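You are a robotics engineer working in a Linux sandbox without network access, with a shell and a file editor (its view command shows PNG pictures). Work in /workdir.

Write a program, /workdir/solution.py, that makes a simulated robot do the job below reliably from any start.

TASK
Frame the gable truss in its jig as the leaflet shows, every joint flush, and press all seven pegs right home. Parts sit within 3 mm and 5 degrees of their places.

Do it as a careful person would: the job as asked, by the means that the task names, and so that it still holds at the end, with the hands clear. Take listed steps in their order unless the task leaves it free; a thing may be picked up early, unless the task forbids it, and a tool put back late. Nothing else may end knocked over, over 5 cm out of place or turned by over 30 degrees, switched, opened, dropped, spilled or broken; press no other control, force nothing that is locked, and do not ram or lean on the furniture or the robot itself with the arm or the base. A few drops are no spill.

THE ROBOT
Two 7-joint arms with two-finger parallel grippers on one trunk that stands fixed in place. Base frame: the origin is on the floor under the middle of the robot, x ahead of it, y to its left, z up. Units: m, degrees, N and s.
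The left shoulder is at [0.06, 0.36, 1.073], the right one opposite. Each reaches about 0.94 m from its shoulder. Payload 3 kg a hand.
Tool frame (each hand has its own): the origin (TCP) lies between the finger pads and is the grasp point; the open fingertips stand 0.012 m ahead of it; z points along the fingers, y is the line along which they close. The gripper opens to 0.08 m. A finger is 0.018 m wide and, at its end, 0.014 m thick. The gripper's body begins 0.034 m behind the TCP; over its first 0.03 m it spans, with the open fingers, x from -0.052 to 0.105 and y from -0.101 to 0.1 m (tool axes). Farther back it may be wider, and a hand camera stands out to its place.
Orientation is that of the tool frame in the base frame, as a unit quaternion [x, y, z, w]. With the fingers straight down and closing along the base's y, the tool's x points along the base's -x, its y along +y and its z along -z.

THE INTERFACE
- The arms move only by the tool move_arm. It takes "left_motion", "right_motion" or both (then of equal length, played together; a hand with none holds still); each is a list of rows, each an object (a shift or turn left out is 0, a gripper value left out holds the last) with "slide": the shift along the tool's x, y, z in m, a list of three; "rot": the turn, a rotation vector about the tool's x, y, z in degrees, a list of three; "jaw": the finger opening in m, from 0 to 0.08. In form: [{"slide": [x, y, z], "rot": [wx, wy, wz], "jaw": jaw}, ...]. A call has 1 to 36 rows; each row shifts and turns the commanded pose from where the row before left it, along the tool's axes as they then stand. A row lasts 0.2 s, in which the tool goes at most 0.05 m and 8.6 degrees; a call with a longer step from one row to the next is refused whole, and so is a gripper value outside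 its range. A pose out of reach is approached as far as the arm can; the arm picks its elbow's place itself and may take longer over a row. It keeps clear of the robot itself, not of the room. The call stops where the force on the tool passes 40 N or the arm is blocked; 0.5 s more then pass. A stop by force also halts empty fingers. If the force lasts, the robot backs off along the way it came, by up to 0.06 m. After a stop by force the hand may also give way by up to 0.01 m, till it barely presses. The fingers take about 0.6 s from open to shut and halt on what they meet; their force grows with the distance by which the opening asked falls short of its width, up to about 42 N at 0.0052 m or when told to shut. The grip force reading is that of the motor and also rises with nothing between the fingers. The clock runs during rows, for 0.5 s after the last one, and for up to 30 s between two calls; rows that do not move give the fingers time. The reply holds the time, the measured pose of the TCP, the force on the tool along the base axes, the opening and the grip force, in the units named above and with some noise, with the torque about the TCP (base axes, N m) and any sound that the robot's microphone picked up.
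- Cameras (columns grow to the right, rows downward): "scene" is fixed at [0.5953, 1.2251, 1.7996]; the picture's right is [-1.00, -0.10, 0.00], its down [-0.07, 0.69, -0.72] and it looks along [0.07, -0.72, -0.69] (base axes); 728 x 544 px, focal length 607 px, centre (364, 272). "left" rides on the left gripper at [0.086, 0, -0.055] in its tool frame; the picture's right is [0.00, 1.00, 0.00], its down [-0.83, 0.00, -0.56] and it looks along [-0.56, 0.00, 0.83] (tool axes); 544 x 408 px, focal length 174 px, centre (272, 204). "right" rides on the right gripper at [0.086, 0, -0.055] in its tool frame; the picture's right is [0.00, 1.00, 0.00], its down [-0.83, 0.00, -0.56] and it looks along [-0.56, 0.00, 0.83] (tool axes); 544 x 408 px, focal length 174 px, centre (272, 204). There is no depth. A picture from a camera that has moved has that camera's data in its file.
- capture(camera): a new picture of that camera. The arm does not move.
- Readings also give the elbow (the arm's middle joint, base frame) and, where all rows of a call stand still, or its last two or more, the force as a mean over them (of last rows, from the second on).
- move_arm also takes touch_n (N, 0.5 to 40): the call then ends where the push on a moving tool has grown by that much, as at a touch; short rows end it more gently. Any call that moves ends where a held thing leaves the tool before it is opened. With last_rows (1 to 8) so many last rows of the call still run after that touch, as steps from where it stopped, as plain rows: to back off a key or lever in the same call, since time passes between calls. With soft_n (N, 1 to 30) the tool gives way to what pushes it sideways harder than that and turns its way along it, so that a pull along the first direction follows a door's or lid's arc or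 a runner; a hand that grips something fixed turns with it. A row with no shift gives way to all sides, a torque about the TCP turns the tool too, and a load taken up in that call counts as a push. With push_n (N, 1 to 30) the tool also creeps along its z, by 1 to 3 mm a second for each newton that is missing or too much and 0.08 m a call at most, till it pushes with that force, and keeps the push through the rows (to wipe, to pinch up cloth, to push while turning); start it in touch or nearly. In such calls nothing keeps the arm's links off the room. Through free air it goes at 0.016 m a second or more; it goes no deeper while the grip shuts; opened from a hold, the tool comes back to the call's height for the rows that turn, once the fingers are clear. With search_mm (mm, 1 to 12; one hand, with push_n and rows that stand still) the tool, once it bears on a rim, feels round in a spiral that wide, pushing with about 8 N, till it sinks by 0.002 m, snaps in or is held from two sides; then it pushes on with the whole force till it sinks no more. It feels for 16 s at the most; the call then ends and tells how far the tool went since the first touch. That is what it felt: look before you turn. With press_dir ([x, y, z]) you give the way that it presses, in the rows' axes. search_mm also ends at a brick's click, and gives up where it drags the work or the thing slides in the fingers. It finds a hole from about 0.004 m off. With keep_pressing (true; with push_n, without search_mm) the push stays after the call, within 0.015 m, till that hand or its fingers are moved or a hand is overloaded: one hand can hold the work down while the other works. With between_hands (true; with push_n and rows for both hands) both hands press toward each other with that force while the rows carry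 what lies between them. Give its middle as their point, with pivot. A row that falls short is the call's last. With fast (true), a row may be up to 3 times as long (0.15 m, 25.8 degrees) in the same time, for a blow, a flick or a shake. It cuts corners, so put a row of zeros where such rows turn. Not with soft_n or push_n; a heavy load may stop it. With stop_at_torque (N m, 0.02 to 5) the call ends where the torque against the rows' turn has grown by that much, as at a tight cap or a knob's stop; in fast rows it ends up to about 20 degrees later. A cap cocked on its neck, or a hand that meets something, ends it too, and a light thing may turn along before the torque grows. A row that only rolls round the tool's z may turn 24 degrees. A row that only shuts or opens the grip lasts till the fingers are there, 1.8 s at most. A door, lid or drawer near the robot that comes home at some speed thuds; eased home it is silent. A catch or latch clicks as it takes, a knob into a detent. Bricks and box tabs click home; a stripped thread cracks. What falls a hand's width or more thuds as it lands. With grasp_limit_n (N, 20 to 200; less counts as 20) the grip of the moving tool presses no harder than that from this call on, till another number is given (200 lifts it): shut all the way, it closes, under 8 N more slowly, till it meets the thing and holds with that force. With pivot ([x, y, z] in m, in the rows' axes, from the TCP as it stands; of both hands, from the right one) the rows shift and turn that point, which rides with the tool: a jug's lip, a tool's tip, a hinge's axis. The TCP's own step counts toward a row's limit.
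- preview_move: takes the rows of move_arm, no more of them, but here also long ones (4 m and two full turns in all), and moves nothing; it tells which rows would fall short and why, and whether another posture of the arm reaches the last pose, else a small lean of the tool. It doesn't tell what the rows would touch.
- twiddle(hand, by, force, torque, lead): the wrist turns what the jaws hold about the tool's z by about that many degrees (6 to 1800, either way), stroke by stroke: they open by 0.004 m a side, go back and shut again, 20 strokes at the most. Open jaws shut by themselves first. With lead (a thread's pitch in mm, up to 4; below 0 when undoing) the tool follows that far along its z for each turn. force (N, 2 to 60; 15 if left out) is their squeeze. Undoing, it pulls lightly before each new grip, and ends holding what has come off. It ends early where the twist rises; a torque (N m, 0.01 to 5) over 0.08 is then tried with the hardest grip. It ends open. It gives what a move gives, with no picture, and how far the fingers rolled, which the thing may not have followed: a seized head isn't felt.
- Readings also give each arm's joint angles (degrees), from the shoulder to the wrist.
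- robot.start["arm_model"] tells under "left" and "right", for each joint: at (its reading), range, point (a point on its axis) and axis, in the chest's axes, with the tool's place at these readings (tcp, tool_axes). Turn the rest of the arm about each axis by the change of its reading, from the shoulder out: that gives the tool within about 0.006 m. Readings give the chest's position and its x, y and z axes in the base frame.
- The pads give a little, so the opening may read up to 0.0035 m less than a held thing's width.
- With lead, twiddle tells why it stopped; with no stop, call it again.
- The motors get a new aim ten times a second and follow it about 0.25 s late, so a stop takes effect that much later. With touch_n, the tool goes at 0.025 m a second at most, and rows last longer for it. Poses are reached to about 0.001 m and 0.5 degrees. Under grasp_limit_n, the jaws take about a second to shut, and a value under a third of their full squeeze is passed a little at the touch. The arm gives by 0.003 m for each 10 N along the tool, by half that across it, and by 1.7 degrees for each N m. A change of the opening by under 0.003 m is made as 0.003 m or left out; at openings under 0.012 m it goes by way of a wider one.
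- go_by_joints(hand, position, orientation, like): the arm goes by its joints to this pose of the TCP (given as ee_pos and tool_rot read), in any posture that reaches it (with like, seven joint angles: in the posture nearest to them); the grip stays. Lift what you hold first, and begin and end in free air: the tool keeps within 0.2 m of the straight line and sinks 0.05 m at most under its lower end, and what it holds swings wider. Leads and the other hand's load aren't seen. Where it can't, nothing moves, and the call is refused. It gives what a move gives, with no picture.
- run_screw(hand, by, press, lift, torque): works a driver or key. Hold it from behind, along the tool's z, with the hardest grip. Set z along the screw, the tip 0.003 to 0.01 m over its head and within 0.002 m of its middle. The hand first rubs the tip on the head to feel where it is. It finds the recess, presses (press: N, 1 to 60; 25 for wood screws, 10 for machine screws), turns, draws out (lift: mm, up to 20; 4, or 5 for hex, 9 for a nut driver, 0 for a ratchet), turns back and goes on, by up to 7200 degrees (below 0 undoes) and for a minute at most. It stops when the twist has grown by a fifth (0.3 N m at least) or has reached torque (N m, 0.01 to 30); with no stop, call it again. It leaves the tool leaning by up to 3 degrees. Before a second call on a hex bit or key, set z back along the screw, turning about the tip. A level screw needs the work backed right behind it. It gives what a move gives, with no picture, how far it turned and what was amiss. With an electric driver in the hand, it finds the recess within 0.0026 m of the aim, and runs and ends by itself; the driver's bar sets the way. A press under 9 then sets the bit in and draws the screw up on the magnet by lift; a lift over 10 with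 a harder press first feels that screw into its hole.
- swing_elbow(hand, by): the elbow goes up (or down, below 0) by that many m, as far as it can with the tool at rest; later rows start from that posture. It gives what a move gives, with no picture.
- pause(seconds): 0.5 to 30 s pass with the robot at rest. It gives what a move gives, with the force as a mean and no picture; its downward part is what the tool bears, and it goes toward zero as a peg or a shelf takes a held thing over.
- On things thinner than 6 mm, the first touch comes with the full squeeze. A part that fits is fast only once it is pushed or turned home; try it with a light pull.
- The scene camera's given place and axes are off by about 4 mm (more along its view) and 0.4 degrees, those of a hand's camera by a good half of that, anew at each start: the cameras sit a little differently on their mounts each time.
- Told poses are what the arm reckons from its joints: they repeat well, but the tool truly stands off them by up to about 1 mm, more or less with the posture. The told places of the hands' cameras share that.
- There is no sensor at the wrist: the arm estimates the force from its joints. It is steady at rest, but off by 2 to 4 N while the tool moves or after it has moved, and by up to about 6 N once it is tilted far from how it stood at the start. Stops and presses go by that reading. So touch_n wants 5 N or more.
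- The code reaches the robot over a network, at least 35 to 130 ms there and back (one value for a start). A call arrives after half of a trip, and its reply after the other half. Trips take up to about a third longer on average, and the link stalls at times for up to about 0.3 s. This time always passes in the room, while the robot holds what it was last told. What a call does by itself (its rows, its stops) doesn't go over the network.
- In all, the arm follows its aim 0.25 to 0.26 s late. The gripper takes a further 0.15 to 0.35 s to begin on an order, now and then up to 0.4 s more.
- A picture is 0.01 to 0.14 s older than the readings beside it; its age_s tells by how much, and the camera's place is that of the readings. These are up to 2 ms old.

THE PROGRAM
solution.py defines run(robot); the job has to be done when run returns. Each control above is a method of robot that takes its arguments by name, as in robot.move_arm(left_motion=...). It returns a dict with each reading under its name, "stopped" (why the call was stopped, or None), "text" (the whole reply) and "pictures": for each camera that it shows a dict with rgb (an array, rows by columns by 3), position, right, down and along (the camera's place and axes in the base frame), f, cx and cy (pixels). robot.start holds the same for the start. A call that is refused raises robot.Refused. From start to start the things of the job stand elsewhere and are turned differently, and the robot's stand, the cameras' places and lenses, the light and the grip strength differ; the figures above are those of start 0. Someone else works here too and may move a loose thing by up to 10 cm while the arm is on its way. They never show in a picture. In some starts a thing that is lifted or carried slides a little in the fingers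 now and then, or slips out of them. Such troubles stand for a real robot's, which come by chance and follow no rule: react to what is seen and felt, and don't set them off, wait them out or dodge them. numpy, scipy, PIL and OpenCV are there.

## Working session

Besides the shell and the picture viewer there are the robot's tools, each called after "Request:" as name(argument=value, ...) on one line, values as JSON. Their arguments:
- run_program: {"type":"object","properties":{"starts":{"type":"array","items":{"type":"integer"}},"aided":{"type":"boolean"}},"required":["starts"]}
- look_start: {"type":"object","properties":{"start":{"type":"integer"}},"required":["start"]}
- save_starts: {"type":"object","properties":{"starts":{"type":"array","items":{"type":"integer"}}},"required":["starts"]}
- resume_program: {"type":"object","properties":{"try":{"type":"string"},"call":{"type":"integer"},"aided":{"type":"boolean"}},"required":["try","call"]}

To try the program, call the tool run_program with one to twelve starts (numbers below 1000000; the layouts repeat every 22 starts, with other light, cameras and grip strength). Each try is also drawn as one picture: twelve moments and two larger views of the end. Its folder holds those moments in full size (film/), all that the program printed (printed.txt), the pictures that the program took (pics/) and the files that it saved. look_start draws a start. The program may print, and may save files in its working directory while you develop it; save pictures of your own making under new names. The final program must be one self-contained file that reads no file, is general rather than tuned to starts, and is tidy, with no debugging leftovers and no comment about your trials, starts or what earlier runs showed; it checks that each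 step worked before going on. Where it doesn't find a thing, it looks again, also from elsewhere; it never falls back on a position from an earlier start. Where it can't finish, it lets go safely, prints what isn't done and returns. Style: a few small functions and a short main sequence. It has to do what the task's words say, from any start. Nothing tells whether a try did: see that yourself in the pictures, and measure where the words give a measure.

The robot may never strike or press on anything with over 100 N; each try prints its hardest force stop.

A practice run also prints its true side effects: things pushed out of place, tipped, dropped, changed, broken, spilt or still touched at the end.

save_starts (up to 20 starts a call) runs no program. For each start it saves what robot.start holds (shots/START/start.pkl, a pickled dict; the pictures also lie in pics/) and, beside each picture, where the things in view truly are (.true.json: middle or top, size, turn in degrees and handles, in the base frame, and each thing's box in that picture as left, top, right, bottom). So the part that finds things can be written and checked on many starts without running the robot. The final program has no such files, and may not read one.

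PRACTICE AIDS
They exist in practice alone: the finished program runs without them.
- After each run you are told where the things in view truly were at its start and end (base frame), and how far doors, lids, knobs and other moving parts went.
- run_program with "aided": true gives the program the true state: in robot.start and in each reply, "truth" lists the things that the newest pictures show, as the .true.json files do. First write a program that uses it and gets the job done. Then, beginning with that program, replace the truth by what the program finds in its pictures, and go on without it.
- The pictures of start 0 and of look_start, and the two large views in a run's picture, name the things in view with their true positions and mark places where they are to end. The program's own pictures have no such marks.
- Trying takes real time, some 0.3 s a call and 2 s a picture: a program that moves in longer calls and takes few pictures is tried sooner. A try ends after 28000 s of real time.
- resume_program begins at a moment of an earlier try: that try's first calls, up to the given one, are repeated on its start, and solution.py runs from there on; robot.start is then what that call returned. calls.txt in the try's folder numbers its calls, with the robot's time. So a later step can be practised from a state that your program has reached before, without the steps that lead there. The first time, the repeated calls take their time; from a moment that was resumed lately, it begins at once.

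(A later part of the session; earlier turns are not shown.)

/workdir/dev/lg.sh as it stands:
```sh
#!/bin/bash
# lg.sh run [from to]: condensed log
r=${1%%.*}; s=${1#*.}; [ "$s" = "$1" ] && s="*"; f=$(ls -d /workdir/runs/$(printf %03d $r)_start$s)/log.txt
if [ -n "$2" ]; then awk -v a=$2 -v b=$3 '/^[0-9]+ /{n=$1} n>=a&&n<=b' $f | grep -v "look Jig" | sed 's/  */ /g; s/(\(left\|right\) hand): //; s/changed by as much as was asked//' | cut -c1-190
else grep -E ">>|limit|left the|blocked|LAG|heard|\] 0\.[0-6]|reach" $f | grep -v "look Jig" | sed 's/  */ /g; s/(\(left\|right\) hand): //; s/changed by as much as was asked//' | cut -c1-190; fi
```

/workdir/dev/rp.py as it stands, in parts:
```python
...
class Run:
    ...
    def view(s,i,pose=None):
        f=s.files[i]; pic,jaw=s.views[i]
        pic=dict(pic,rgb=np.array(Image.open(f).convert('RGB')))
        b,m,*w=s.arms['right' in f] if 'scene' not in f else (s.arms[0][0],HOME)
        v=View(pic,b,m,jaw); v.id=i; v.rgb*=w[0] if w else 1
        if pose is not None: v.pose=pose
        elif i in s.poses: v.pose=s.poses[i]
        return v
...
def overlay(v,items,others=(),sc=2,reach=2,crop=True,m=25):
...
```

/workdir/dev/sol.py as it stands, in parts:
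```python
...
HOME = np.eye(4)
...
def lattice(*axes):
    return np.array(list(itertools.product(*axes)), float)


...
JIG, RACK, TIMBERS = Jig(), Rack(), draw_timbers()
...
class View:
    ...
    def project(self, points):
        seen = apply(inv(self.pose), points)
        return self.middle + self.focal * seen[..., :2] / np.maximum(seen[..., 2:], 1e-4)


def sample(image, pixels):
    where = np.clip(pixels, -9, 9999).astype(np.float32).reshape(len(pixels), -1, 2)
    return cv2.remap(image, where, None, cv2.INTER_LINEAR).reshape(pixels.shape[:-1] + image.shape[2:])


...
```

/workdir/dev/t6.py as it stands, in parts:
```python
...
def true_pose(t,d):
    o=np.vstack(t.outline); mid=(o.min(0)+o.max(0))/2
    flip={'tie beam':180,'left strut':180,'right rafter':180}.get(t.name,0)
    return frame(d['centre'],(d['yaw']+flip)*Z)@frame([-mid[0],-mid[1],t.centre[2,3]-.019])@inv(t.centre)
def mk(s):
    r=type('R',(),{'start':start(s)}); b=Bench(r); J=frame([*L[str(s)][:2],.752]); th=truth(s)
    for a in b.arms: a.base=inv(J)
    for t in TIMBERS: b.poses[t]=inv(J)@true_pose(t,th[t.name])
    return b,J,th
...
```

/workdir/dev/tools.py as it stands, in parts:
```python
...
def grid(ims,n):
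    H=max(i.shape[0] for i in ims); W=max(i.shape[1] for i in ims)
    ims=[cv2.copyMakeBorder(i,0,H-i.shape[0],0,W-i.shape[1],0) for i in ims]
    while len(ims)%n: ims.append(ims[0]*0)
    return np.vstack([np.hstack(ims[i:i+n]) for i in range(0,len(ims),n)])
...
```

Request:
run_program(starts=[0,2,7,18])

```text
start 0: the program ran to its end; ended at 536 s after 305 calls; force stops 0; side effects: none; picture: runs/015_start0/film.png
truly, at the start (base frame, m): tie beam middle [0.536, 0.153, 0.759], turned -87.0 degrees; king post middle [0.744, 0.661, 0.759], turned -178.0 degrees; left strut middle [0.518, 0.59, 0.759], turned -91.0 degrees; right strut middle [0.585, -0.326, 0.759], turned -78.0 degrees; left rafter middle [0.831, 0.575, 0.759], turned 2.0 degrees; right rafter middle [0.852, -0.276, 0.759], turned -177.0 degrees; oak peg middle [0.709, -0.359, 0.775], turned -127.0 degrees; oak peg middle [0.743, -0.385, 0.775], turned -127.0 degrees; oak peg middle [0.777, -0.411, 0.775], turned -127.0 degrees; oak peg middle [0.812, -0.437, 0.775], turned -127.0 degrees; oak peg middle [0.683, -0.393, 0.775], turned -127.0 degrees; oak peg middle [0.718, -0.419, 0.775], turned -127.0 degrees; oak peg middle [0.752, -0.444, 0.775], turned -127.0 degrees
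truly, at the end (base frame, m): tie beam middle [0.694, 0.149, 0.771], turned -90.0 degrees; king post middle [0.781, 0.148, 0.771], turned -1.0 degrees; left strut middle [0.518, 0.59, 0.759], turned -91.0 degrees; right strut middle [0.777, 0.209, 0.783], turned 53.0 degrees; left rafter middle [0.831, 0.575, 0.759], turned 2.0 degrees; right rafter middle [0.852, -0.276, 0.759], turned -177.0 degrees; oak peg middle [0.709, -0.359, 0.775], turned -127.0 degrees; oak peg middle [0.743, -0.385, 0.775], turned -127.0 degrees; oak peg middle [0.777, -0.411, 0.775], turned -127.0 degrees; oak peg middle [0.812, -0.437, 0.775], turned -127.0 degrees; oak peg middle [0.683, -0.393, 0.775], turned -127.0 degrees; oak peg middle [0.718, -0.419, 0.775], turned -127.0 degrees; oak peg middle [0.752, -0.444, 0.775], turned -127.0 degrees; peg block middle [0.748, -0.415, 0.754], turned -127.0 degrees
Not done: the left strut is not in sight
real s 692

start 2: the program ran to its end; ended at 767 s after 386 calls; force stops 0; side effects: none; picture: runs/015_start2/film.png
truly, at the start (base frame, m): tie beam middle [0.484, 0.226, 0.759], turned -91.0 degrees; king post middle [0.811, 0.834, 0.759], turned -22.0 degrees; left strut middle [0.526, 0.741, 0.759], turned -90.0 degrees; right strut middle [0.632, -0.365, 0.759], turned 161.0 degrees; left rafter middle [0.807, 0.709, 0.759], turned 0.0 degrees; right rafter middle [0.735, -0.166, 0.759], turned -2.0 degrees; oak peg middle [0.539, -0.238, 0.775], turned -93.0 degrees; oak peg middle [0.582, -0.24, 0.775], turned -93.0 degrees; oak peg middle [0.625, -0.242, 0.775], turned -93.0 degrees; oak peg middle [0.668, -0.245, 0.775], turned -93.0 degrees; oak peg middle [0.537, -0.279, 0.775], turned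 -93.0 degrees; oak peg middle [0.58, -0.282, 0.775], turned -93.0 degrees; oak peg middle [0.623, -0.284, 0.775], turned -93.0 degrees; peg block middle [0.602, -0.262, 0.754], turned -93.0 degrees
truly, at the end (base frame, m): tie beam middle [0.644, 0.25, 0.771], turned -90.0 degrees; king post middle [0.731, 0.25, 0.771], turned 0.0 degrees; left strut middle [0.729, 0.308, 0.771], turned -127.0 degrees; right strut middle [0.729, 0.192, 0.771], turned -53.0 degrees; left rafter middle [0.716, 0.413, 0.771], turned -53.0 degrees; right rafter middle [0.716, 0.087, 0.771], turned -127.0 degrees; oak peg middle [0.762, 0.352, 0.78], turned -45.0 degrees; oak peg middle [0.762, 0.148, 0.78], turned -116.0 degrees; oak peg middle [0.643, -0.01, 0.78], turned -73.0 degrees; oak peg middle [0.644, 0.51, 0.78], turned -14.0 degrees; oak peg middle [0.828, 0.265, 0.78], turned -19.0 degrees; oak peg middle [0.827, 0.236, 0.78], turned -103.0 degrees; peg block middle [0.602, -0.262, 0.754], turned -93.0 degrees
real s 1020

start 7: the program ran to its end; ended at 1034 s after 541 calls; force stops 0; side effects: none; picture: runs/015_start7/film.png
truly, at the start (base frame, m): tie beam middle [0.541, 0.12, 0.759], turned -87.0 degrees; king post middle [0.827, 0.728, 0.759], turned -150.0 degrees; left strut middle [0.609, 0.617, 0.759], turned -100.0 degrees; right strut middle [0.652, -0.459, 0.759], turned 168.0 degrees; left rafter middle [0.904, 0.558, 0.759], turned -6.0 degrees; right rafter middle [0.764, -0.258, 0.759], turned -1.0 degrees; oak peg middle [0.57, -0.33, 0.775], turned -92.0 degrees; oak peg middle [0.613, -0.331, 0.775], turned -92.0 degrees; oak peg middle [0.656, -0.333, 0.775], turned -92.0 degrees; oak peg middle [0.699,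 -0.334, 0.775], turned -92.0 degrees; oak peg middle [0.569, -0.372, 0.775], turned -92.0 degrees; oak peg middle [0.612, -0.373, 0.775], turned -92.0 degrees; oak peg middle [0.655, -0.375, 0.775], turned -92.0 degrees; peg block middle [0.634, -0.353, 0.754], turned -92.0 degrees
truly, at the end (base frame, m): tie beam middle [0.694, 0.15, 0.771], turned -90.0 degrees; king post middle [0.781, 0.15, 0.771], turned 0.0 degrees; left strut middle [0.779, 0.209, 0.771], turned -127.0 degrees; right strut middle [0.779, 0.092, 0.771], turned -54.0 degrees; left rafter middle [0.766, 0.313, 0.771], turned -53.0 degrees; right rafter middle [0.766, -0.014, 0.771], turned -127.0 degrees; oak peg middle [0.812, 0.253, 0.78], turned -126.0 degrees; oak peg middle [0.694, 0.15, 0.78], turned -162.0 degrees; oak peg middle [0.812, 0.047, 0.78], turned -137.0 degrees; oak peg middle [0.694, 0.41, 0.78], turned -40.0 degrees; oak peg middle [0.878, 0.164, 0.78], turned -39.0 degrees; oak peg middle [0.878, 0.135, 0.78], turned -100.0 degrees; peg block middle [0.634, -0.354, 0.754], turned -91.0 degrees
real s 1341

start 18: the program ran to its end; ended at 374 s after 229 calls; force stops 0; side effects: none; picture: runs/015_start18/film.png
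truly, at the start (base frame, m): tie beam middle [0.489, 0.437, 0.759], turned -88.0 degrees; king post middle [0.792, 0.874, 0.759], turned -2.0 degrees; left strut middle [0.541, 0.932, 0.759], turned -107.0 degrees; right strut middle [0.499, -0.215, 0.759], turned 82.0 degrees; left rafter middle [0.816, 0.769, 0.759], turned -10.0 degrees; right rafter middle [0.725, -0.078, 0.759], turned -5.0 degrees; oak peg middle [0.592, -0.182, 0.775], turned -85.0 degrees; oak peg middle [0.635, -0.179, 0.775], turned -85.0 degrees; oak peg middle [0.678, -0.175, 0.775], turned -85.0 degrees; oak peg middle [0.72, -0.171, 0.775], turned -85.0 degrees; oak peg middle [0.596, -0.224, 0.775], turned -85.0 degrees; oak peg middle [0.638, -0.22, 0.775], turned -85.0 degrees; oak peg middle [0.681, -0.217, 0.775], turned -85.0 degrees; peg block middle [0.658, -0.198, 0.754], turned -85.0 degrees
truly, at the end (base frame, m): tie beam middle [0.644, 0.35, 0.771], turned -90.0 degrees; king post middle [0.652, 0.795, 0.759], turned -2.0 degrees; left strut middle [0.541, 0.932, 0.759], turned -107.0 degrees; right strut middle [0.499, -0.215, 0.759], turned 82.0 degrees; left rafter middle [0.804, 0.743, 0.759], turned 0.0 degrees; right rafter middle [0.725, -0.078, 0.759], turned -5.0 degrees; oak peg middle [0.592, -0.182, 0.775], turned -85.0 degrees; oak peg middle [0.635, -0.179, 0.775], turned -85.0 degrees; oak peg middle [0.678, -0.175, 0.775], turned -85.0 degrees; oak peg middle [0.72, -0.171, 0.775], turned -85.0 degrees; oak peg middle [0.596, -0.224, 0.775], turned -85.0 degrees; oak peg middle [0.638, -0.22, 0.775], turned -85.0 degrees; oak peg middle [0.681, -0.217, 0.775], turned -85.0 degrees
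Not done: the king post would not go into its place
real s 464
```

```bash
cd /workdir/dev; ./lg.sh 15.0 | head -40; echo; ./lg.sh 15.18 | head -50
```

```text
>> best_fit ('tie beam', [15, 17, 19, 34, 36, 38], 0.92, '[-158. 3.7 4.7] [-0.14 -0.19 3. ]')
>> best_fit ('right rafter', [15, 17, 19, 34, 36, 38], 0.86, '[ 158. -425.1 16.1] [ 0.28 0.06 -49.59]')
>> best_fit ('left rafter', [15, 17, 19, 34, 36, 38], 0.0, False)
>> best_fit ('king post', [15, 17, 19, 34, 36, 38], 0.12, '[ 34.7 -727.5 16.5] [ 0.29 -0.12 179.85]')
>> best_fit ('left strut', [15, 17, 19, 34, 36, 38], 0.69, '[-108.5 -476.6 15.5] [ 0.14 -0.07 -130.86]')
>> best_fit ('right strut', [15, 17, 19, 34, 36, 38], 0.04, '[346.4 -62.9 16.2] [ 0.01 0.01 -50.11]')
>> best_fit ('peg block', [15, 17, 19, 34, 36, 38], 0.69, '[ 53.6 -564.5 -12. ] [ -0.17 0.35 -126.91]')
>> restock [0.41, 0.42, 0.6, 0.98, 0.5, 0.62, 0.58, 0.0]
>> plan_carry ('tie beam', 'left', '[0. 0. 0.] lean 0 y-1', '[0. 0. 0.] [0. 0. 0.]', True)
>> place_timber ('tie beam', array([1. , 1.6]))
>> best_fit ('king post', [59, 61, 65, 67], 0.29, '[ 134.2 -716. 25.9] [-21.17 -0.21 0.03]')
>> best_fit ('king post', [69, 71, 74, 76], 0.1, '[ 86.4 -400.2 56.2] [ -9.96 -42.03 -173.48]')
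>> best_fit ('king post', [79, 81, 83, 85], 0.13, '[-20.6 96.8 56.7] [27.15 23.73 83.74]')
>> best_fit ('king post', [87, 89, 93, 95], 0.0, False)
>> best_fit ('king post', [97, 99, 101, 103], 0.98, '[ 41. 509.9 13.8] [ 0.12 -1.01 -177.61]')
>> plan_carry ('king post', 'left', '[0. 0. 0.] lean 0 y-1', '[0. 0. 0.] [0. 0. 0.]', True)
>> place_timber ('king post', array([0.8, 0.6]))
>> plan_carry ('left strut', 'right', '[0. 0. 0.] lean 0 y-1', '[-107. -194. -12.] [ -0. -0. -143.13]', True)
 fit#53 refit left strut [126] 0.60 d [ 6.4 -1.6 -0.9] [-0.6 -0.51 0.05] at [-198.7 -548.2 -13.4] [ -0.73 -0.53 -130.8 ]
 fit#55 refit left strut [130] 0.53 d [-0.6 0.1 0.4] [-0.2 0.09 0.08] at [-198.7 -548.2 -13.5] [ -1.02 -0.16 -130.82]
 fit#57 refit left strut [136] 0.56 d [-0.9 0.1 0.2] [-0.09 0.51 0.04] at [-228.8 -364.9 38.6] [ -0.2 0.67 -142.95]
138 r lift_and_lower [-140.3 -300.9 14.4] w32.0 F [-2.4, -2.0, 11.7] {'touch_n': 10} LAG [-0.1 0. 3.6] [20.9, 30.7, 1.8, 127.9, -3.9, 21.9, -63.8] 
 fit#59 refit left strut [141] 0.69 d [ 0.2 -0.3 0.3] [-0.59 -0.23 -0.02] at [-230.5 -365.2 -13.1] [ -1.17 0.23 -143.45]
>> plan_carry ('left strut', 'left', '[0. 0. 0.] lean 0 y+1', '[0. 0. 0.] [0. 0. 0.]', True)
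 fit#61 refit left strut [145] 0.51 d [-7.2 -0.6 1.3] [-0.13 -1.05 0.14] at [-231. -358. -11.8] [ -1.77 -1.02 -143.29]
>> best_fit ('left strut', [150, 152, 154, 156], 0.68, '[-140.5 -300.7 16.2] [ -4.17 0.63 -142.74]')
>> plan_carry ('left strut', 'left', '[0. 0. 0.] lean 0 y+1', '[0. 0. 0.] [0. 0. 0.]', True)
 fit#67 refit left strut [160] 0.59 d [-0.6 -0.7 -0.4] [ 0.03 0.71 -0.36] at [-231.2 -365.1 -12.3] [ -3.84 1.49 -143.12]
 fit#69 refit left strut [164] 0.32 d [ 0.3 -0.4 0.7] [-0.05 -0.32 -0.05] at [-231.2 -366. -11.7] [ -3.86 1.07 -143.16]
 fit#71 refit left strut [170] 0.56 d [ 0.8 -0.5 0.3] [-0.03 0.2 0. ] at [ 0.3 0.2 50.5] [-0.01 0.25 -0.19]
 fit#73 refit left strut [174] 0.56 d [-0.2 -0.1 0.2] [-0.04 -0.16 -0.09] at [-1. 0.4 50.1] [-0.06 -0.25 0.09]
 fit#75 refit left strut [178] 0.56 d [ 0.2 -0. -0.1] [-0.04 0.72 -0. ] at [ 0.7 2.2 50.2] [-0.71 0.3 -0.26]
 fit#77 refit left strut [182] 0.50 d [-8.9 -0.4 1.5] [-0.03 -1.78 -0.58] at [-6. -7.7 51.2] [ 1.23 -1.07 -0.61]
 fit#79 refit left strut [186] 0.50 d [-9.1 -0.4 1.6] [-0.01 -1.71 -0.64] at [-7. -6.4 51. ] [ 1.13 -0.89 -0.75]
 fit#81 refit left strut [190] 0.55 d [ 0. 0. -0.2] [-0.03 1.03 0.08] at [ 0.4 -1.2 49.5] [-0.99 0.37 -0.22]
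 fit#83 refit left strut [194] 0.50 d [-8.7 -0.3 1.2] [-0. -0.75 -0.47] at [-3.5 -4.8 51. ] [ 0.66 -0.52 -0.47]
 fit#85 refit left strut [198] 0.50 d [-8.9 -0.4 1.4] [ 0. -0.53 -0.54] at [ -7.4 -10.3 51.5] [ 0.29 -0.2 -0.67]
 fit#87 refit left strut [203] 0.68 d [-2.3 4.7 -6.8] [-0.59 1.36 -0.67] at [-4.8 0. 10.6] [-1.83 0.46 -0.96]
>> plan_carry ('left strut', 'left', '[0. 0. 0.] lean 0 y+1', '[0. 0. 0.] [0. 0. 0.]', True)
 fit#89 refit left strut [206] 0.51 d [-0.3 -0.2 0.8] [-0.29 0.86 -0.71] at [-4.8 -0.3 11.4] [-2.69 0.74 -1.67]

>> best_fit ('tie beam', [15, 17, 19, 34, 36, 38], 0.99, '[-155. 87.1 4.2] [ 0.04 -0.25 1.81]')
>> best_fit ('right rafter', [15, 17, 19, 34, 36, 38], 0.98, '[ 82. -427.4 15.3] [ -0.04 0.19 121.84]')
>> best_fit ('left rafter', [15, 17, 19, 34, 36, 38], 0.0, False)
>> best_fit ('king post', [15, 17, 19, 34, 36, 38], 0.85, '[156.8 523.9 15.9] [ 0.17 -0.04 -1.64]')
>> best_fit ('left strut', [15, 17, 19, 34, 36, 38], 0.72, '[-143.1 -556.5 15.4] [ 0.01 0.01 28.46]')
>> best_fit ('right strut', [15, 17, 19, 34, 36, 38], 0.47, '[ 26.3 441.9 16.6] [ 0.19 0.24 -137.1 ]')
>> best_fit ('peg block', [15, 17, 19, 34, 36, 38], 0.59, '[ 14.5 -547.2 -13.1] [-0. 0.27 95.07]')
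>> plan_carry ('tie beam', 'left', '[0. 0. 0.] lean 0 y+1', '[0. 0. 0.] [0. 0. 0.]', True)
>> place_timber ('tie beam', array([0.6, 1.7]))
>> plan_carry ('king post', 'left', '[-130. 0. -0.] lean 12 y+1', '[-77.7 446.7 -12.2] [ 0.17 -0.04 -1.64]', False)
 fit#31 refit king post [71] 0.65 d [ 0.4 1.3 -2.2] [0.06 0.27 0.43] at [-78.1 445.4 -17.3] [ 0.23 2. -1.4 ]
>> plan_carry ('king post', 'left', '[0. 0. 0.] lean 0 y+1', '[0. 0. 0.] [0. 0. 0.]', True)
 fit#33 refit king post [74] 0.59 d [-0.9 0.1 -0.4] [0.48 0.96 0.18] at [-79.1 445.5 -17.7] [ 0.72 2.95 -1.23]
>> best_fit ('king post', [80, 82, 84, 86], 0.74, '[ 17. 444.6 15.3] [ 1.3 -0.32 -1.89]')
>> plan_carry ('king post', 'left', '[0. 0. 0.] lean 0 y+1', '[0. 0. 0.] [0. 0. 0.]', True)
>> best_fit ('king post', [95, 97, 99, 101], 0.74, '[ 17.2 444.6 15.3] [ 1.22 -0.26 -1.82]')
>> plan_carry ('king post', 'left', '[0. 0. 0.] lean 0 y+1', '[0. 0. 0.] [0. 0. 0.]', True)
>> best_fit ('king post', [110, 112, 114, 116], 0.74, '[ 17.2 444.5 15.3] [ 1.08 -0.19 -1.79]')
>> plan_carry ('king post', 'left', '[0. 0. 0.] lean 0 y+1', '[0. 0. 0.] [0. 0. 0.]', True)
>> best_fit ('king post', [125, 127, 129, 131], 0.75, '[ 17.2 444.5 15.4] [ 0.9 -0.22 -1.82]')
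>> plan_carry ('king post', 'left', '[0. 0. 0.] lean 0 y+1', '[0. 0. 0.] [0. 0. 0.]', True)
>> best_fit ('king post', [140, 142, 144, 146], 0.74, '[ 17.1 444.6 15.3] [ 1.09 -0.28 -1.84]')
>> plan_carry ('king post', 'left', '[0. 0. 0.] lean 0 y+1', '[0. 0. 0.] [0. 0. 0.]', True)
>> best_fit ('king post', [155, 157, 159, 161], 0.74, '[ 17.2 444.6 15.3] [ 0.92 -0.25 -1.82]')
>> plan_carry ('king post', 'left', '[0. 0. 0.] lean 0 y+1', '[0. 0. 0.] [0. 0. 0.]', True)
>> best_fit ('king post', [170, 172, 174, 176], 0.74, '[ 17.1 444.6 15.3] [ 1.03 -0.28 -1.84]')
>> plan_carry ('king post', 'left', '[0. 0. 0.] lean 0 y+1', '[0. 0. 0.] [0. 0. 0.]', True)
>> best_fit ('king post', [185, 187, 189, 191], 0.74, '[ 17.1 444.6 15.3] [ 1.18 -0.28 -1.87]')
>> plan_carry ('king post', 'left', '[0. 0. 0.] lean 0 y+1', '[0. 0. 0.] [0. 0. 0.]', True)
>> best_fit ('king post', [200, 202, 204, 206], 0.73, '[ 17.1 444.6 15.3] [ 1.06 -0.35 -1.89]')
>> plan_carry ('king post', 'left', '[0. 0. 0.] lean 0 y+1', '[0. 0. 0.] [0. 0. 0.]', True)
>> best_fit ('king post', [215, 217, 219, 221], 0.73, '[ 17.1 444.5 15.3] [ 1.18 -0.31 -1.87]')
>> plan_carry ('king post', 'left', '[0. 0. 0.] lean 0 y+1', '[0. 0. 0.] [0. 0. 0.]', True)
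```

```bash
cd /workdir/dev; ./lg.sh 15.0 0 39 | grep -E "fit#|LAG|STOP"; ./lg.sh 15.18 0 39 | grep -E "fit#|LAG|STOP"; grep "look Jig" ../runs/015_start0/log.txt | head -5;  grep "look Jig" ../runs/015_start18/log.txt | head -5
cat > tv.py <<'E'
# tv.py RUN ids: true start poses on views
import sys
from rp import *
import t6
ims=[]
for a in sys.argv[1:]:
  n,ids=a.split(':'); r=Run(n); b0,J,th=t6.mk(int(n.split('.')[1])%22)
  for i in map(int,ids.split(',')):
    v=r.view(i); v.rgb=np.clip(v.rgb,0,255); base=r.arms['right' in r.files[i]][0]
    ims.append(overlay(v,[(t,base@t6.true_pose(t,th[t.name])) for t in TIMBERS]+[(JIG,HOME)],(),1.3,crop=False))
cv2.imwrite('/tmp/o.png',grid(ims,2))
E
python3 tv.py 15.0:36,38 15.18:36,38
```

```text
 fit#0 calibrate Jig [3] 0.83 d [-6.2 11.3 0.3] [-0.12 0.05 0.46] 
 fit#1 calibrate Jig [5] 0.90 d [0.5 1. 0.1] [-0.09 0.01 0.44] 
 fit#2 calibrate Jig [7] 0.90 d [0.4 3.3 0.5] [-0.03 0.01 0.52] 
 fit#3 calibrate Jig [10] 0.92 d [-1.1 -1.9 -0.3] [-0.29 -0.08 0.4 ] 
 fit#4 calibrate Jig [13] 0.98 d [-2.3 0.8 -0.6] [-0.19 0.08 0.46] 
 fit#8 calibrate Jig [22] 0.96 d [-5.4 12.9 3.3] [-0.11 0.07 0.19] 
 fit#9 calibrate Jig [24] 0.99 d [-1.2 1.3 -0.8] [-0. 0.05 0.03] 
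 fit#10 calibrate Jig [26] 0.99 d [2. 0.1 0.1] [ 0.26 -0.14 0.12] 
 fit#11 calibrate Jig [29] 0.98 d [-0.2 -0.6 0.8] [-0.13 0.02 0.27] 
 fit#12 calibrate Jig [32] 0.98 d [-2.4 1.8 -0.7] [0. 0.39 0.11] 
 fit#0 calibrate Jig [3] 0.94 d [-2.4 3.1 2.6] [-0.26 -0.15 0.02] 
 fit#1 calibrate Jig [5] 0.88 d [-0.4 -0.2 0.3] [-0.01 -0.03 -0.05] 
 fit#2 calibrate Jig [7] 0.97 d [-0.7 1.1 0.7] [0.13 0.06 0.05] 
 fit#3 calibrate Jig [10] 1.00 d [ 0.2 -0.4 -0.4] [-0.06 -0.27 0.15] 
 fit#4 calibrate Jig [13] 0.98 d [-0.5 -1.2 -1.2] [-0.18 0.1 0.06] 
 fit#8 calibrate Jig [22] 0.96 d [ 0.1 0.3 -0.5] [-0.11 0.27 0. ] 
 fit#9 calibrate Jig [24] 1.00 d [0.5 0.5 2.1] [-0.05 0.19 -0.1 ] 
 fit#10 calibrate Jig [26] 0.94 d [-2.3 2.8 -2.2] [-0.08 -0.03 -0.02] 
 fit#11 calibrate Jig [29] 1.00 d [ 1.1 -3.3 -1.7] [-0.11 0.22 0.04] 
 fit#12 calibrate Jig [32] 0.91 d [-2. -2.6 1.3] [ 0.1 0.24 -0.04] 
   fit#25 look Jig [61] 0.00 d [0. 0. 0.] [0. 0. 0.] 
   fit#41 look Jig [99] 0.00 d [0. 0. 0.] [0. 0. 0.] 
   fit#42 look Jig [101] 0.00 d [0. 0. 0.] [0. 0. 0.] 
   fit#43 look Jig [103] 0.00 d [0. 0. 0.] [0. 0. 0.] 
   fit#44 look Jig [106] 0.00 d [0. 0. 0.] [0. 0. 0.] 
   fit#26 look Jig [63] 0.00 d [0. 0. 0.] [0. 0. 0.] 
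   fit#28 look Jig [67] 0.00 d [0. 0. 0.] [0. 0. 0.] 
   fit#30 look Jig [71] 0.40 d [-0.3 -0.1 -0.6] [-0.    0.    0.03] 
```

View /tmp/o.png

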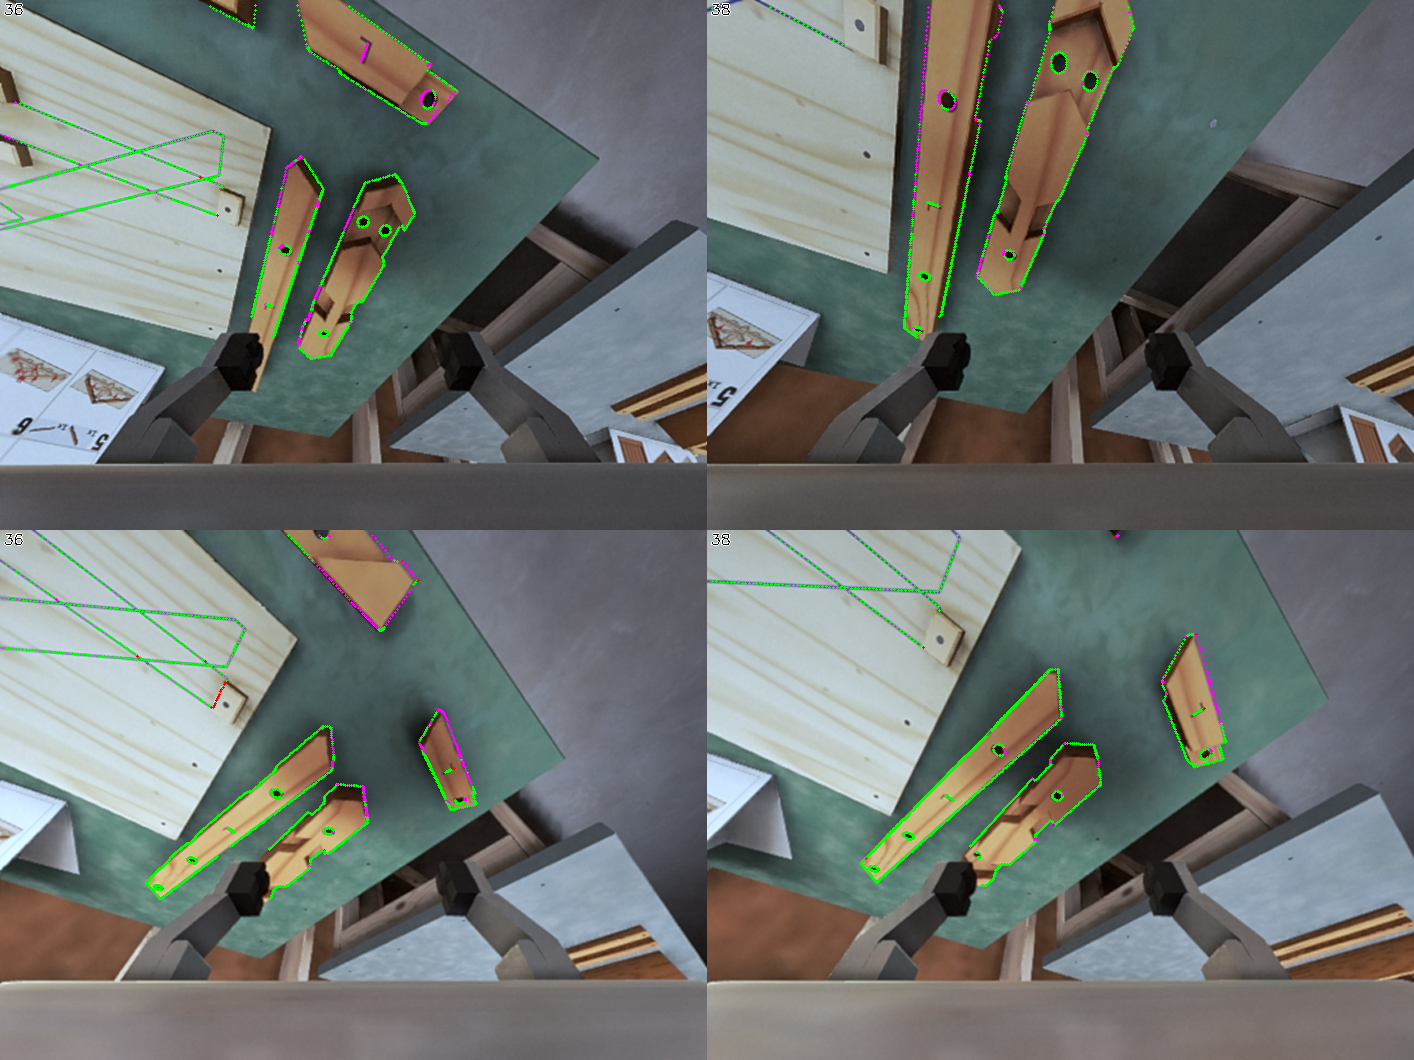

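```bash
cd /workdir/dev; cat > /tmp/d.py <<'E'
import sys; sys.path.insert(0,'/workdir/dev')
from rp import *
ims=[]
for n in ('15.0','15.18','15.2','15.7'):
    r=Run(n); print(n,[np.round(a[2]*100) for a in r.arms])
    for i in sorted(r.files)[:18]:
        v=r.view(i); v.rgb/=r.arms['right' in r.files[i]][2]
        P=lattice(np.arange(.05,.24,.01),np.arange(-.35,.35,.01),[0]); px=v.project(P); ok=sample(v.free,px)>0
        if ok.sum()>5:
            c=np.median(sample(v.rgb,px[ok]),0); print('%d%s(%d %.2f %.2f)'%(i,r.files[i].split('_')[-1][0],c[1],c[0]/c[1],c[2]/c[1]),end=' ')
        if n=='15.0' and i in (3,22,26,34,36,38): ims.append(np.uint8(v.rgb[:,:,::-1]))
    print()
cv2.imwrite('/tmp/o.png',grid(ims,3))
E
python3 /tmp/d.py
```

```text
15.0 [array([ 86., 100., 119.]), array([ 93., 100., 111.])]
3r(185 1.12 0.83) 5r(178 1.13 0.82) 7r(182 1.13 0.82) 10r(174 1.15 0.79) 13r(194 1.13 0.82) 15r(189 1.12 0.84) 17r(200 1.12 0.84) 19r(200 1.12 0.82) 22l(177 1.10 0.82) 24l(166 1.13 0.79) 26l(180 1.10 0.80) 29l(106 1.22 0.77) 32l(170 1.10 0.81) 34l(189 1.09 0.83) 36l(194 1.09 0.83) 38l(172 1.10 0.81) 41l(183 1.09 0.83) 
15.18 [array([ 88., 100., 115.]), array([100., 100., 100.])]
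3r(235 1.06 0.88) 5r(228 1.06 0.88) 7r(208 1.07 0.87) 13r(212 1.06 0.89) 15r(209 1.06 0.88) 17r(221 1.06 0.89) 19r(189 1.06 0.88) 22l(219 1.07 0.86) 24l(195 1.09 0.83) 26l(201 1.08 0.87) 29l(228 1.09 0.83) 32l(228 1.08 0.87) 34l(216 1.07 0.88) 36l(217 1.08 0.88) 38l(203 1.08 0.86) 41l(241 1.06 0.88) 
15.2 [array([ 95., 100., 109.]), array([ 98., 100., 109.])]
3r(221 1.06 0.84) 5r(245 1.03 0.84) 7r(213 1.07 0.82) 10r(218 1.07 0.84) 13r(225 1.07 0.84) 15r(236 1.06 0.85) 17r(253 1.00 0.87) 19r(229 1.07 0.84) 22l(205 1.04 0.86) 24l(168 1.06 0.84) 26l(179 1.04 0.86) 29l(191 1.05 0.84) 32l(187 1.04 0.87) 34l(206 1.03 0.89) 36l(212 1.02 0.89) 38l(187 1.04 0.86) 41l(180 1.03 0.89) 45l(206 1.01 0.90) 
15.7 [array([ 93., 100., 119.]), array([ 90., 100., 117.])]
3r(191 1.15 0.81) 5r(182 1.16 0.79) 7r(180 1.17 0.78) 10r(166 1.19 0.76) 13r(200 1.15 0.81) 15r(177 1.15 0.81) 17r(173 1.15 0.81) 19r(167 1.16 0.78) 22l(213 1.05 0.84) 24l(184 1.08 0.80) 26l(197 1.06 0.82) 29l(132 1.14 0.76) 32l(203 1.05 0.83) 34l(204 1.04 0.85) 36l(206 1.04 0.85) 38l(202 1.05 0.82) 41l(198 1.04 0.85) 45l(230 1.03 0.88) 
```

View /tmp/o.png

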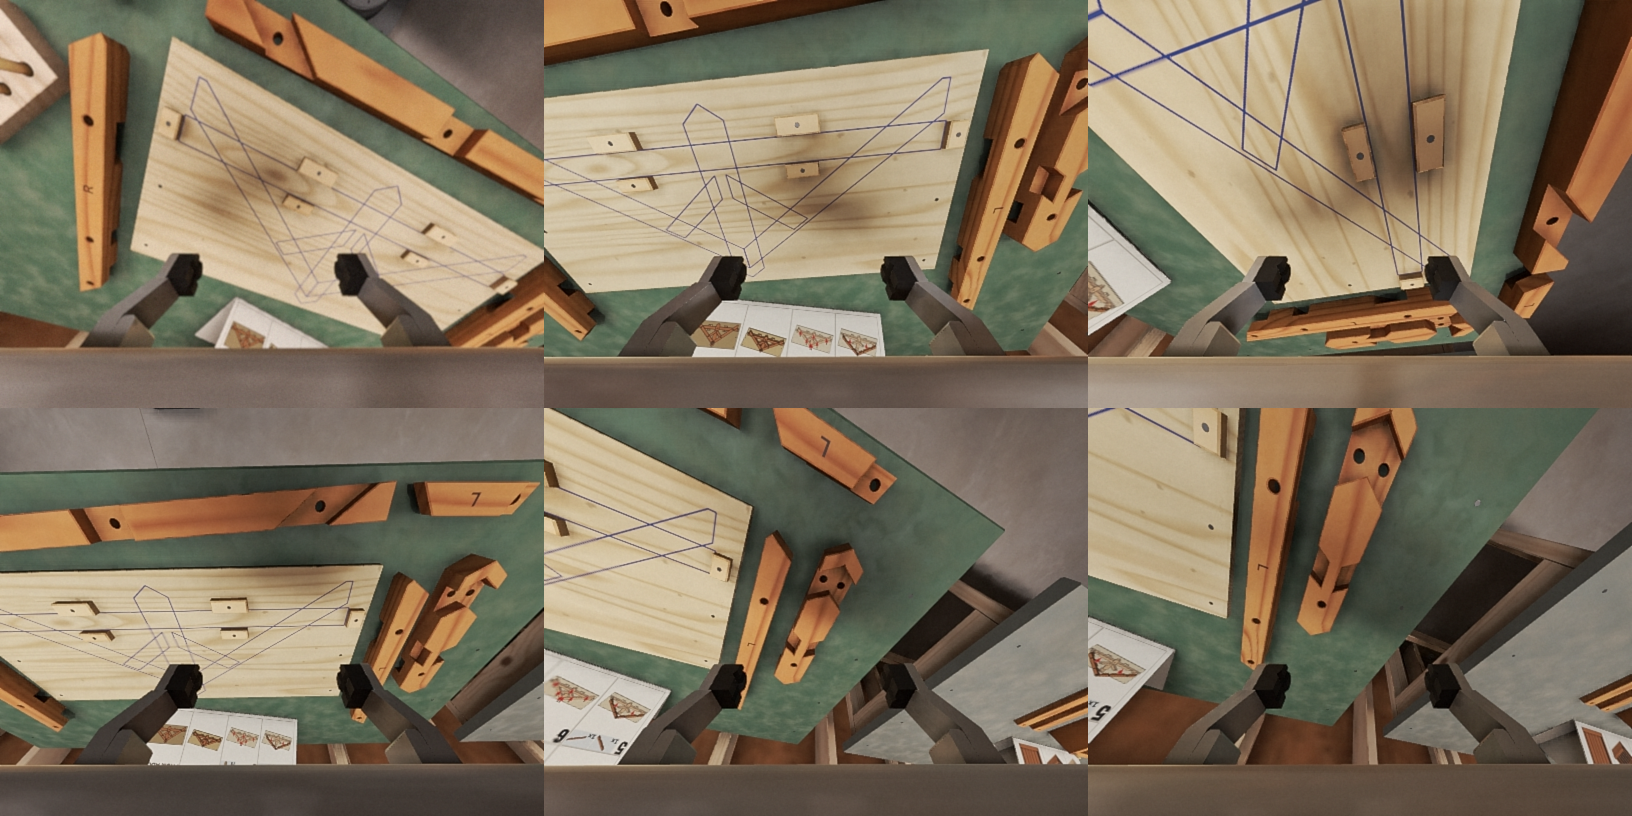

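```bash
cd /workdir/dev; ./lg.sh 15.2 | grep -vE "place_timber|press_peg| press |LAG \[[-0-9. ]*\] .*\] *$" | cut -c1-150| sed "s/'\[0. 0. 0.\] \[0. 0. 0.\]'/H/" | grep -v "plan_carry ('peg'" | tail -n +8; echo; ./lg.sh 15.7 | grep -vE "press_peg| press |LAG \[[-0-9. ]*\] .*\] *$"| grep -v "plan_carry ('peg'" | cut -c1-150 | sed "s/'\[0. 0. 0.\] \[0. 0. 0.\]'/H/" | tail -n +8
```

```text
>> restock [0.0, 0.56, 0.84, 0.63, 0.48, 0.48, 0.71, 0.3]
>> plan_carry ('tie beam', 'left', '[0. 0. 0.] lean 0 y-1', H, True)
>> plan_carry ('king post', 'left', '[-130. 0. -0.] lean 30 y+1', '[-72.6 616.9 -12.6] [ 0.02 0.24 -21.89]', False)
>> plan_carry ('king post', 'left', '[0. 0. 0.] lean 0 y+1', H, True)
>> plan_carry ('left strut', 'left', '[0. 0. 0.] lean 0 y+1', H, True)
 fit#39 refit left strut [89] 0.00 d [-0. 0. -0.] [-0. -0. 0.] at [-207.5 434.2 -11.9] [ 0.07 -0.05 37.37]
>> best_fit ('left strut', [93, 95, 97, 99], 0.97, '[-64.7 539.1 17. ] [-0.63 -1.29 53.82]')
>> plan_carry ('left strut', 'left', '[0. 0. 0.] lean 0 y+1', H, True)
>> plan_carry ('right strut', 'right', '[-15. -0. -0.] lean 0 y-1', '[-173. -194. -12.] [ 0. 0. -36.87]', True)
>> plan_carry ('right strut', 'left', '[ 0. -0. 0.] lean 0 y+1', H, True)
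>> plan_carry ('left rafter', 'left', '[-15. 0. -0.] lean 12 y+1', H, True)
>> plan_carry ('right rafter', 'right', '[0. 0. 0.] lean 6 y+1', H, True)
 fit#138 refit peg [375] 0.62 d [-1.1 -0.5 -5.7] [ 0.22 -0.02 0. ] at [ -0.4 -260.4 14.2] [ 0.35 -0.24 29.92]

>> plan_carry ('tie beam', 'left', '[0. 0. 0.] lean 0 y-1', H, True)
>> place_timber ('tie beam', array([1. , 1.5]))
>> plan_carry ('king post', 'left', '[15. 0. -0.] lean -18 y+1', '[-140. -104. -12.] [ 0. 0. -90.]', True)
>> plan_carry ('king post', 'left', '[0. 0. 0.] lean 0 y+1', H, True)
>> place_timber ('king post', array([1. , 0.8]))
>> plan_carry ('left strut', 'left', '[0. 0. 0.] lean 0 y+1', H, True)
104 l travel [-83.7 474. 87.3] w18.3 F [0.1, 0.7, 0.2] STOP row 4 the held thing left the tool 
>> best_fit ('left strut', [108, 110, 112, 114], 0.97, '[-87.2 474.5 15.8] [ 0.52 1.06 30.89]')
>> plan_carry ('left strut', 'left', '[0. 0. 0.] lean 0 y+1', H, True)
>> place_timber ('left strut', array([0.9, 1.2]))
>> plan_carry ('right strut', 'right', '[ 0. -0. 0.] lean 0 y-1', '[-173. -194. -12.] [ 0. 0. -36.87]', True)
>> plan_carry ('right strut', 'left', '[ 0. -0. 0.] lean 0 y+1', H, True)
>> place_timber ('right strut', array([0.7, 1.1]))
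>> plan_carry ('left rafter', 'left', '[-105. 0. -0.] lean 0 y+1', '[164.6 274.5 -11.5] [-0.15 0.03 47.29]', False)
>> plan_carry ('left rafter', 'left', '[0. 0. 0.] lean 0 y+1', H, True)
>> place_timber ('left rafter', array([1.5, 0.4]))
>> plan_carry ('right rafter', 'right', '[-15. 0. -0.] lean 0 y+1', H, True)
>> plan_carry ('right rafter', 'right', '[-15. 0. -0.] lean 0 y+1', H, True)
>> place_timber ('right rafter', array([1.5, 0.7]))
>> best_fit ('peg block', [279, 281, 285, 287], 0.72, '[ -58.8 -503.6 -12.8] [ -0.08 -0.22 -91.93]')
>> restock [0.49, 0.54, 0.56, 0.67, 0.66, 0.6, 0.71, 0.0]
```

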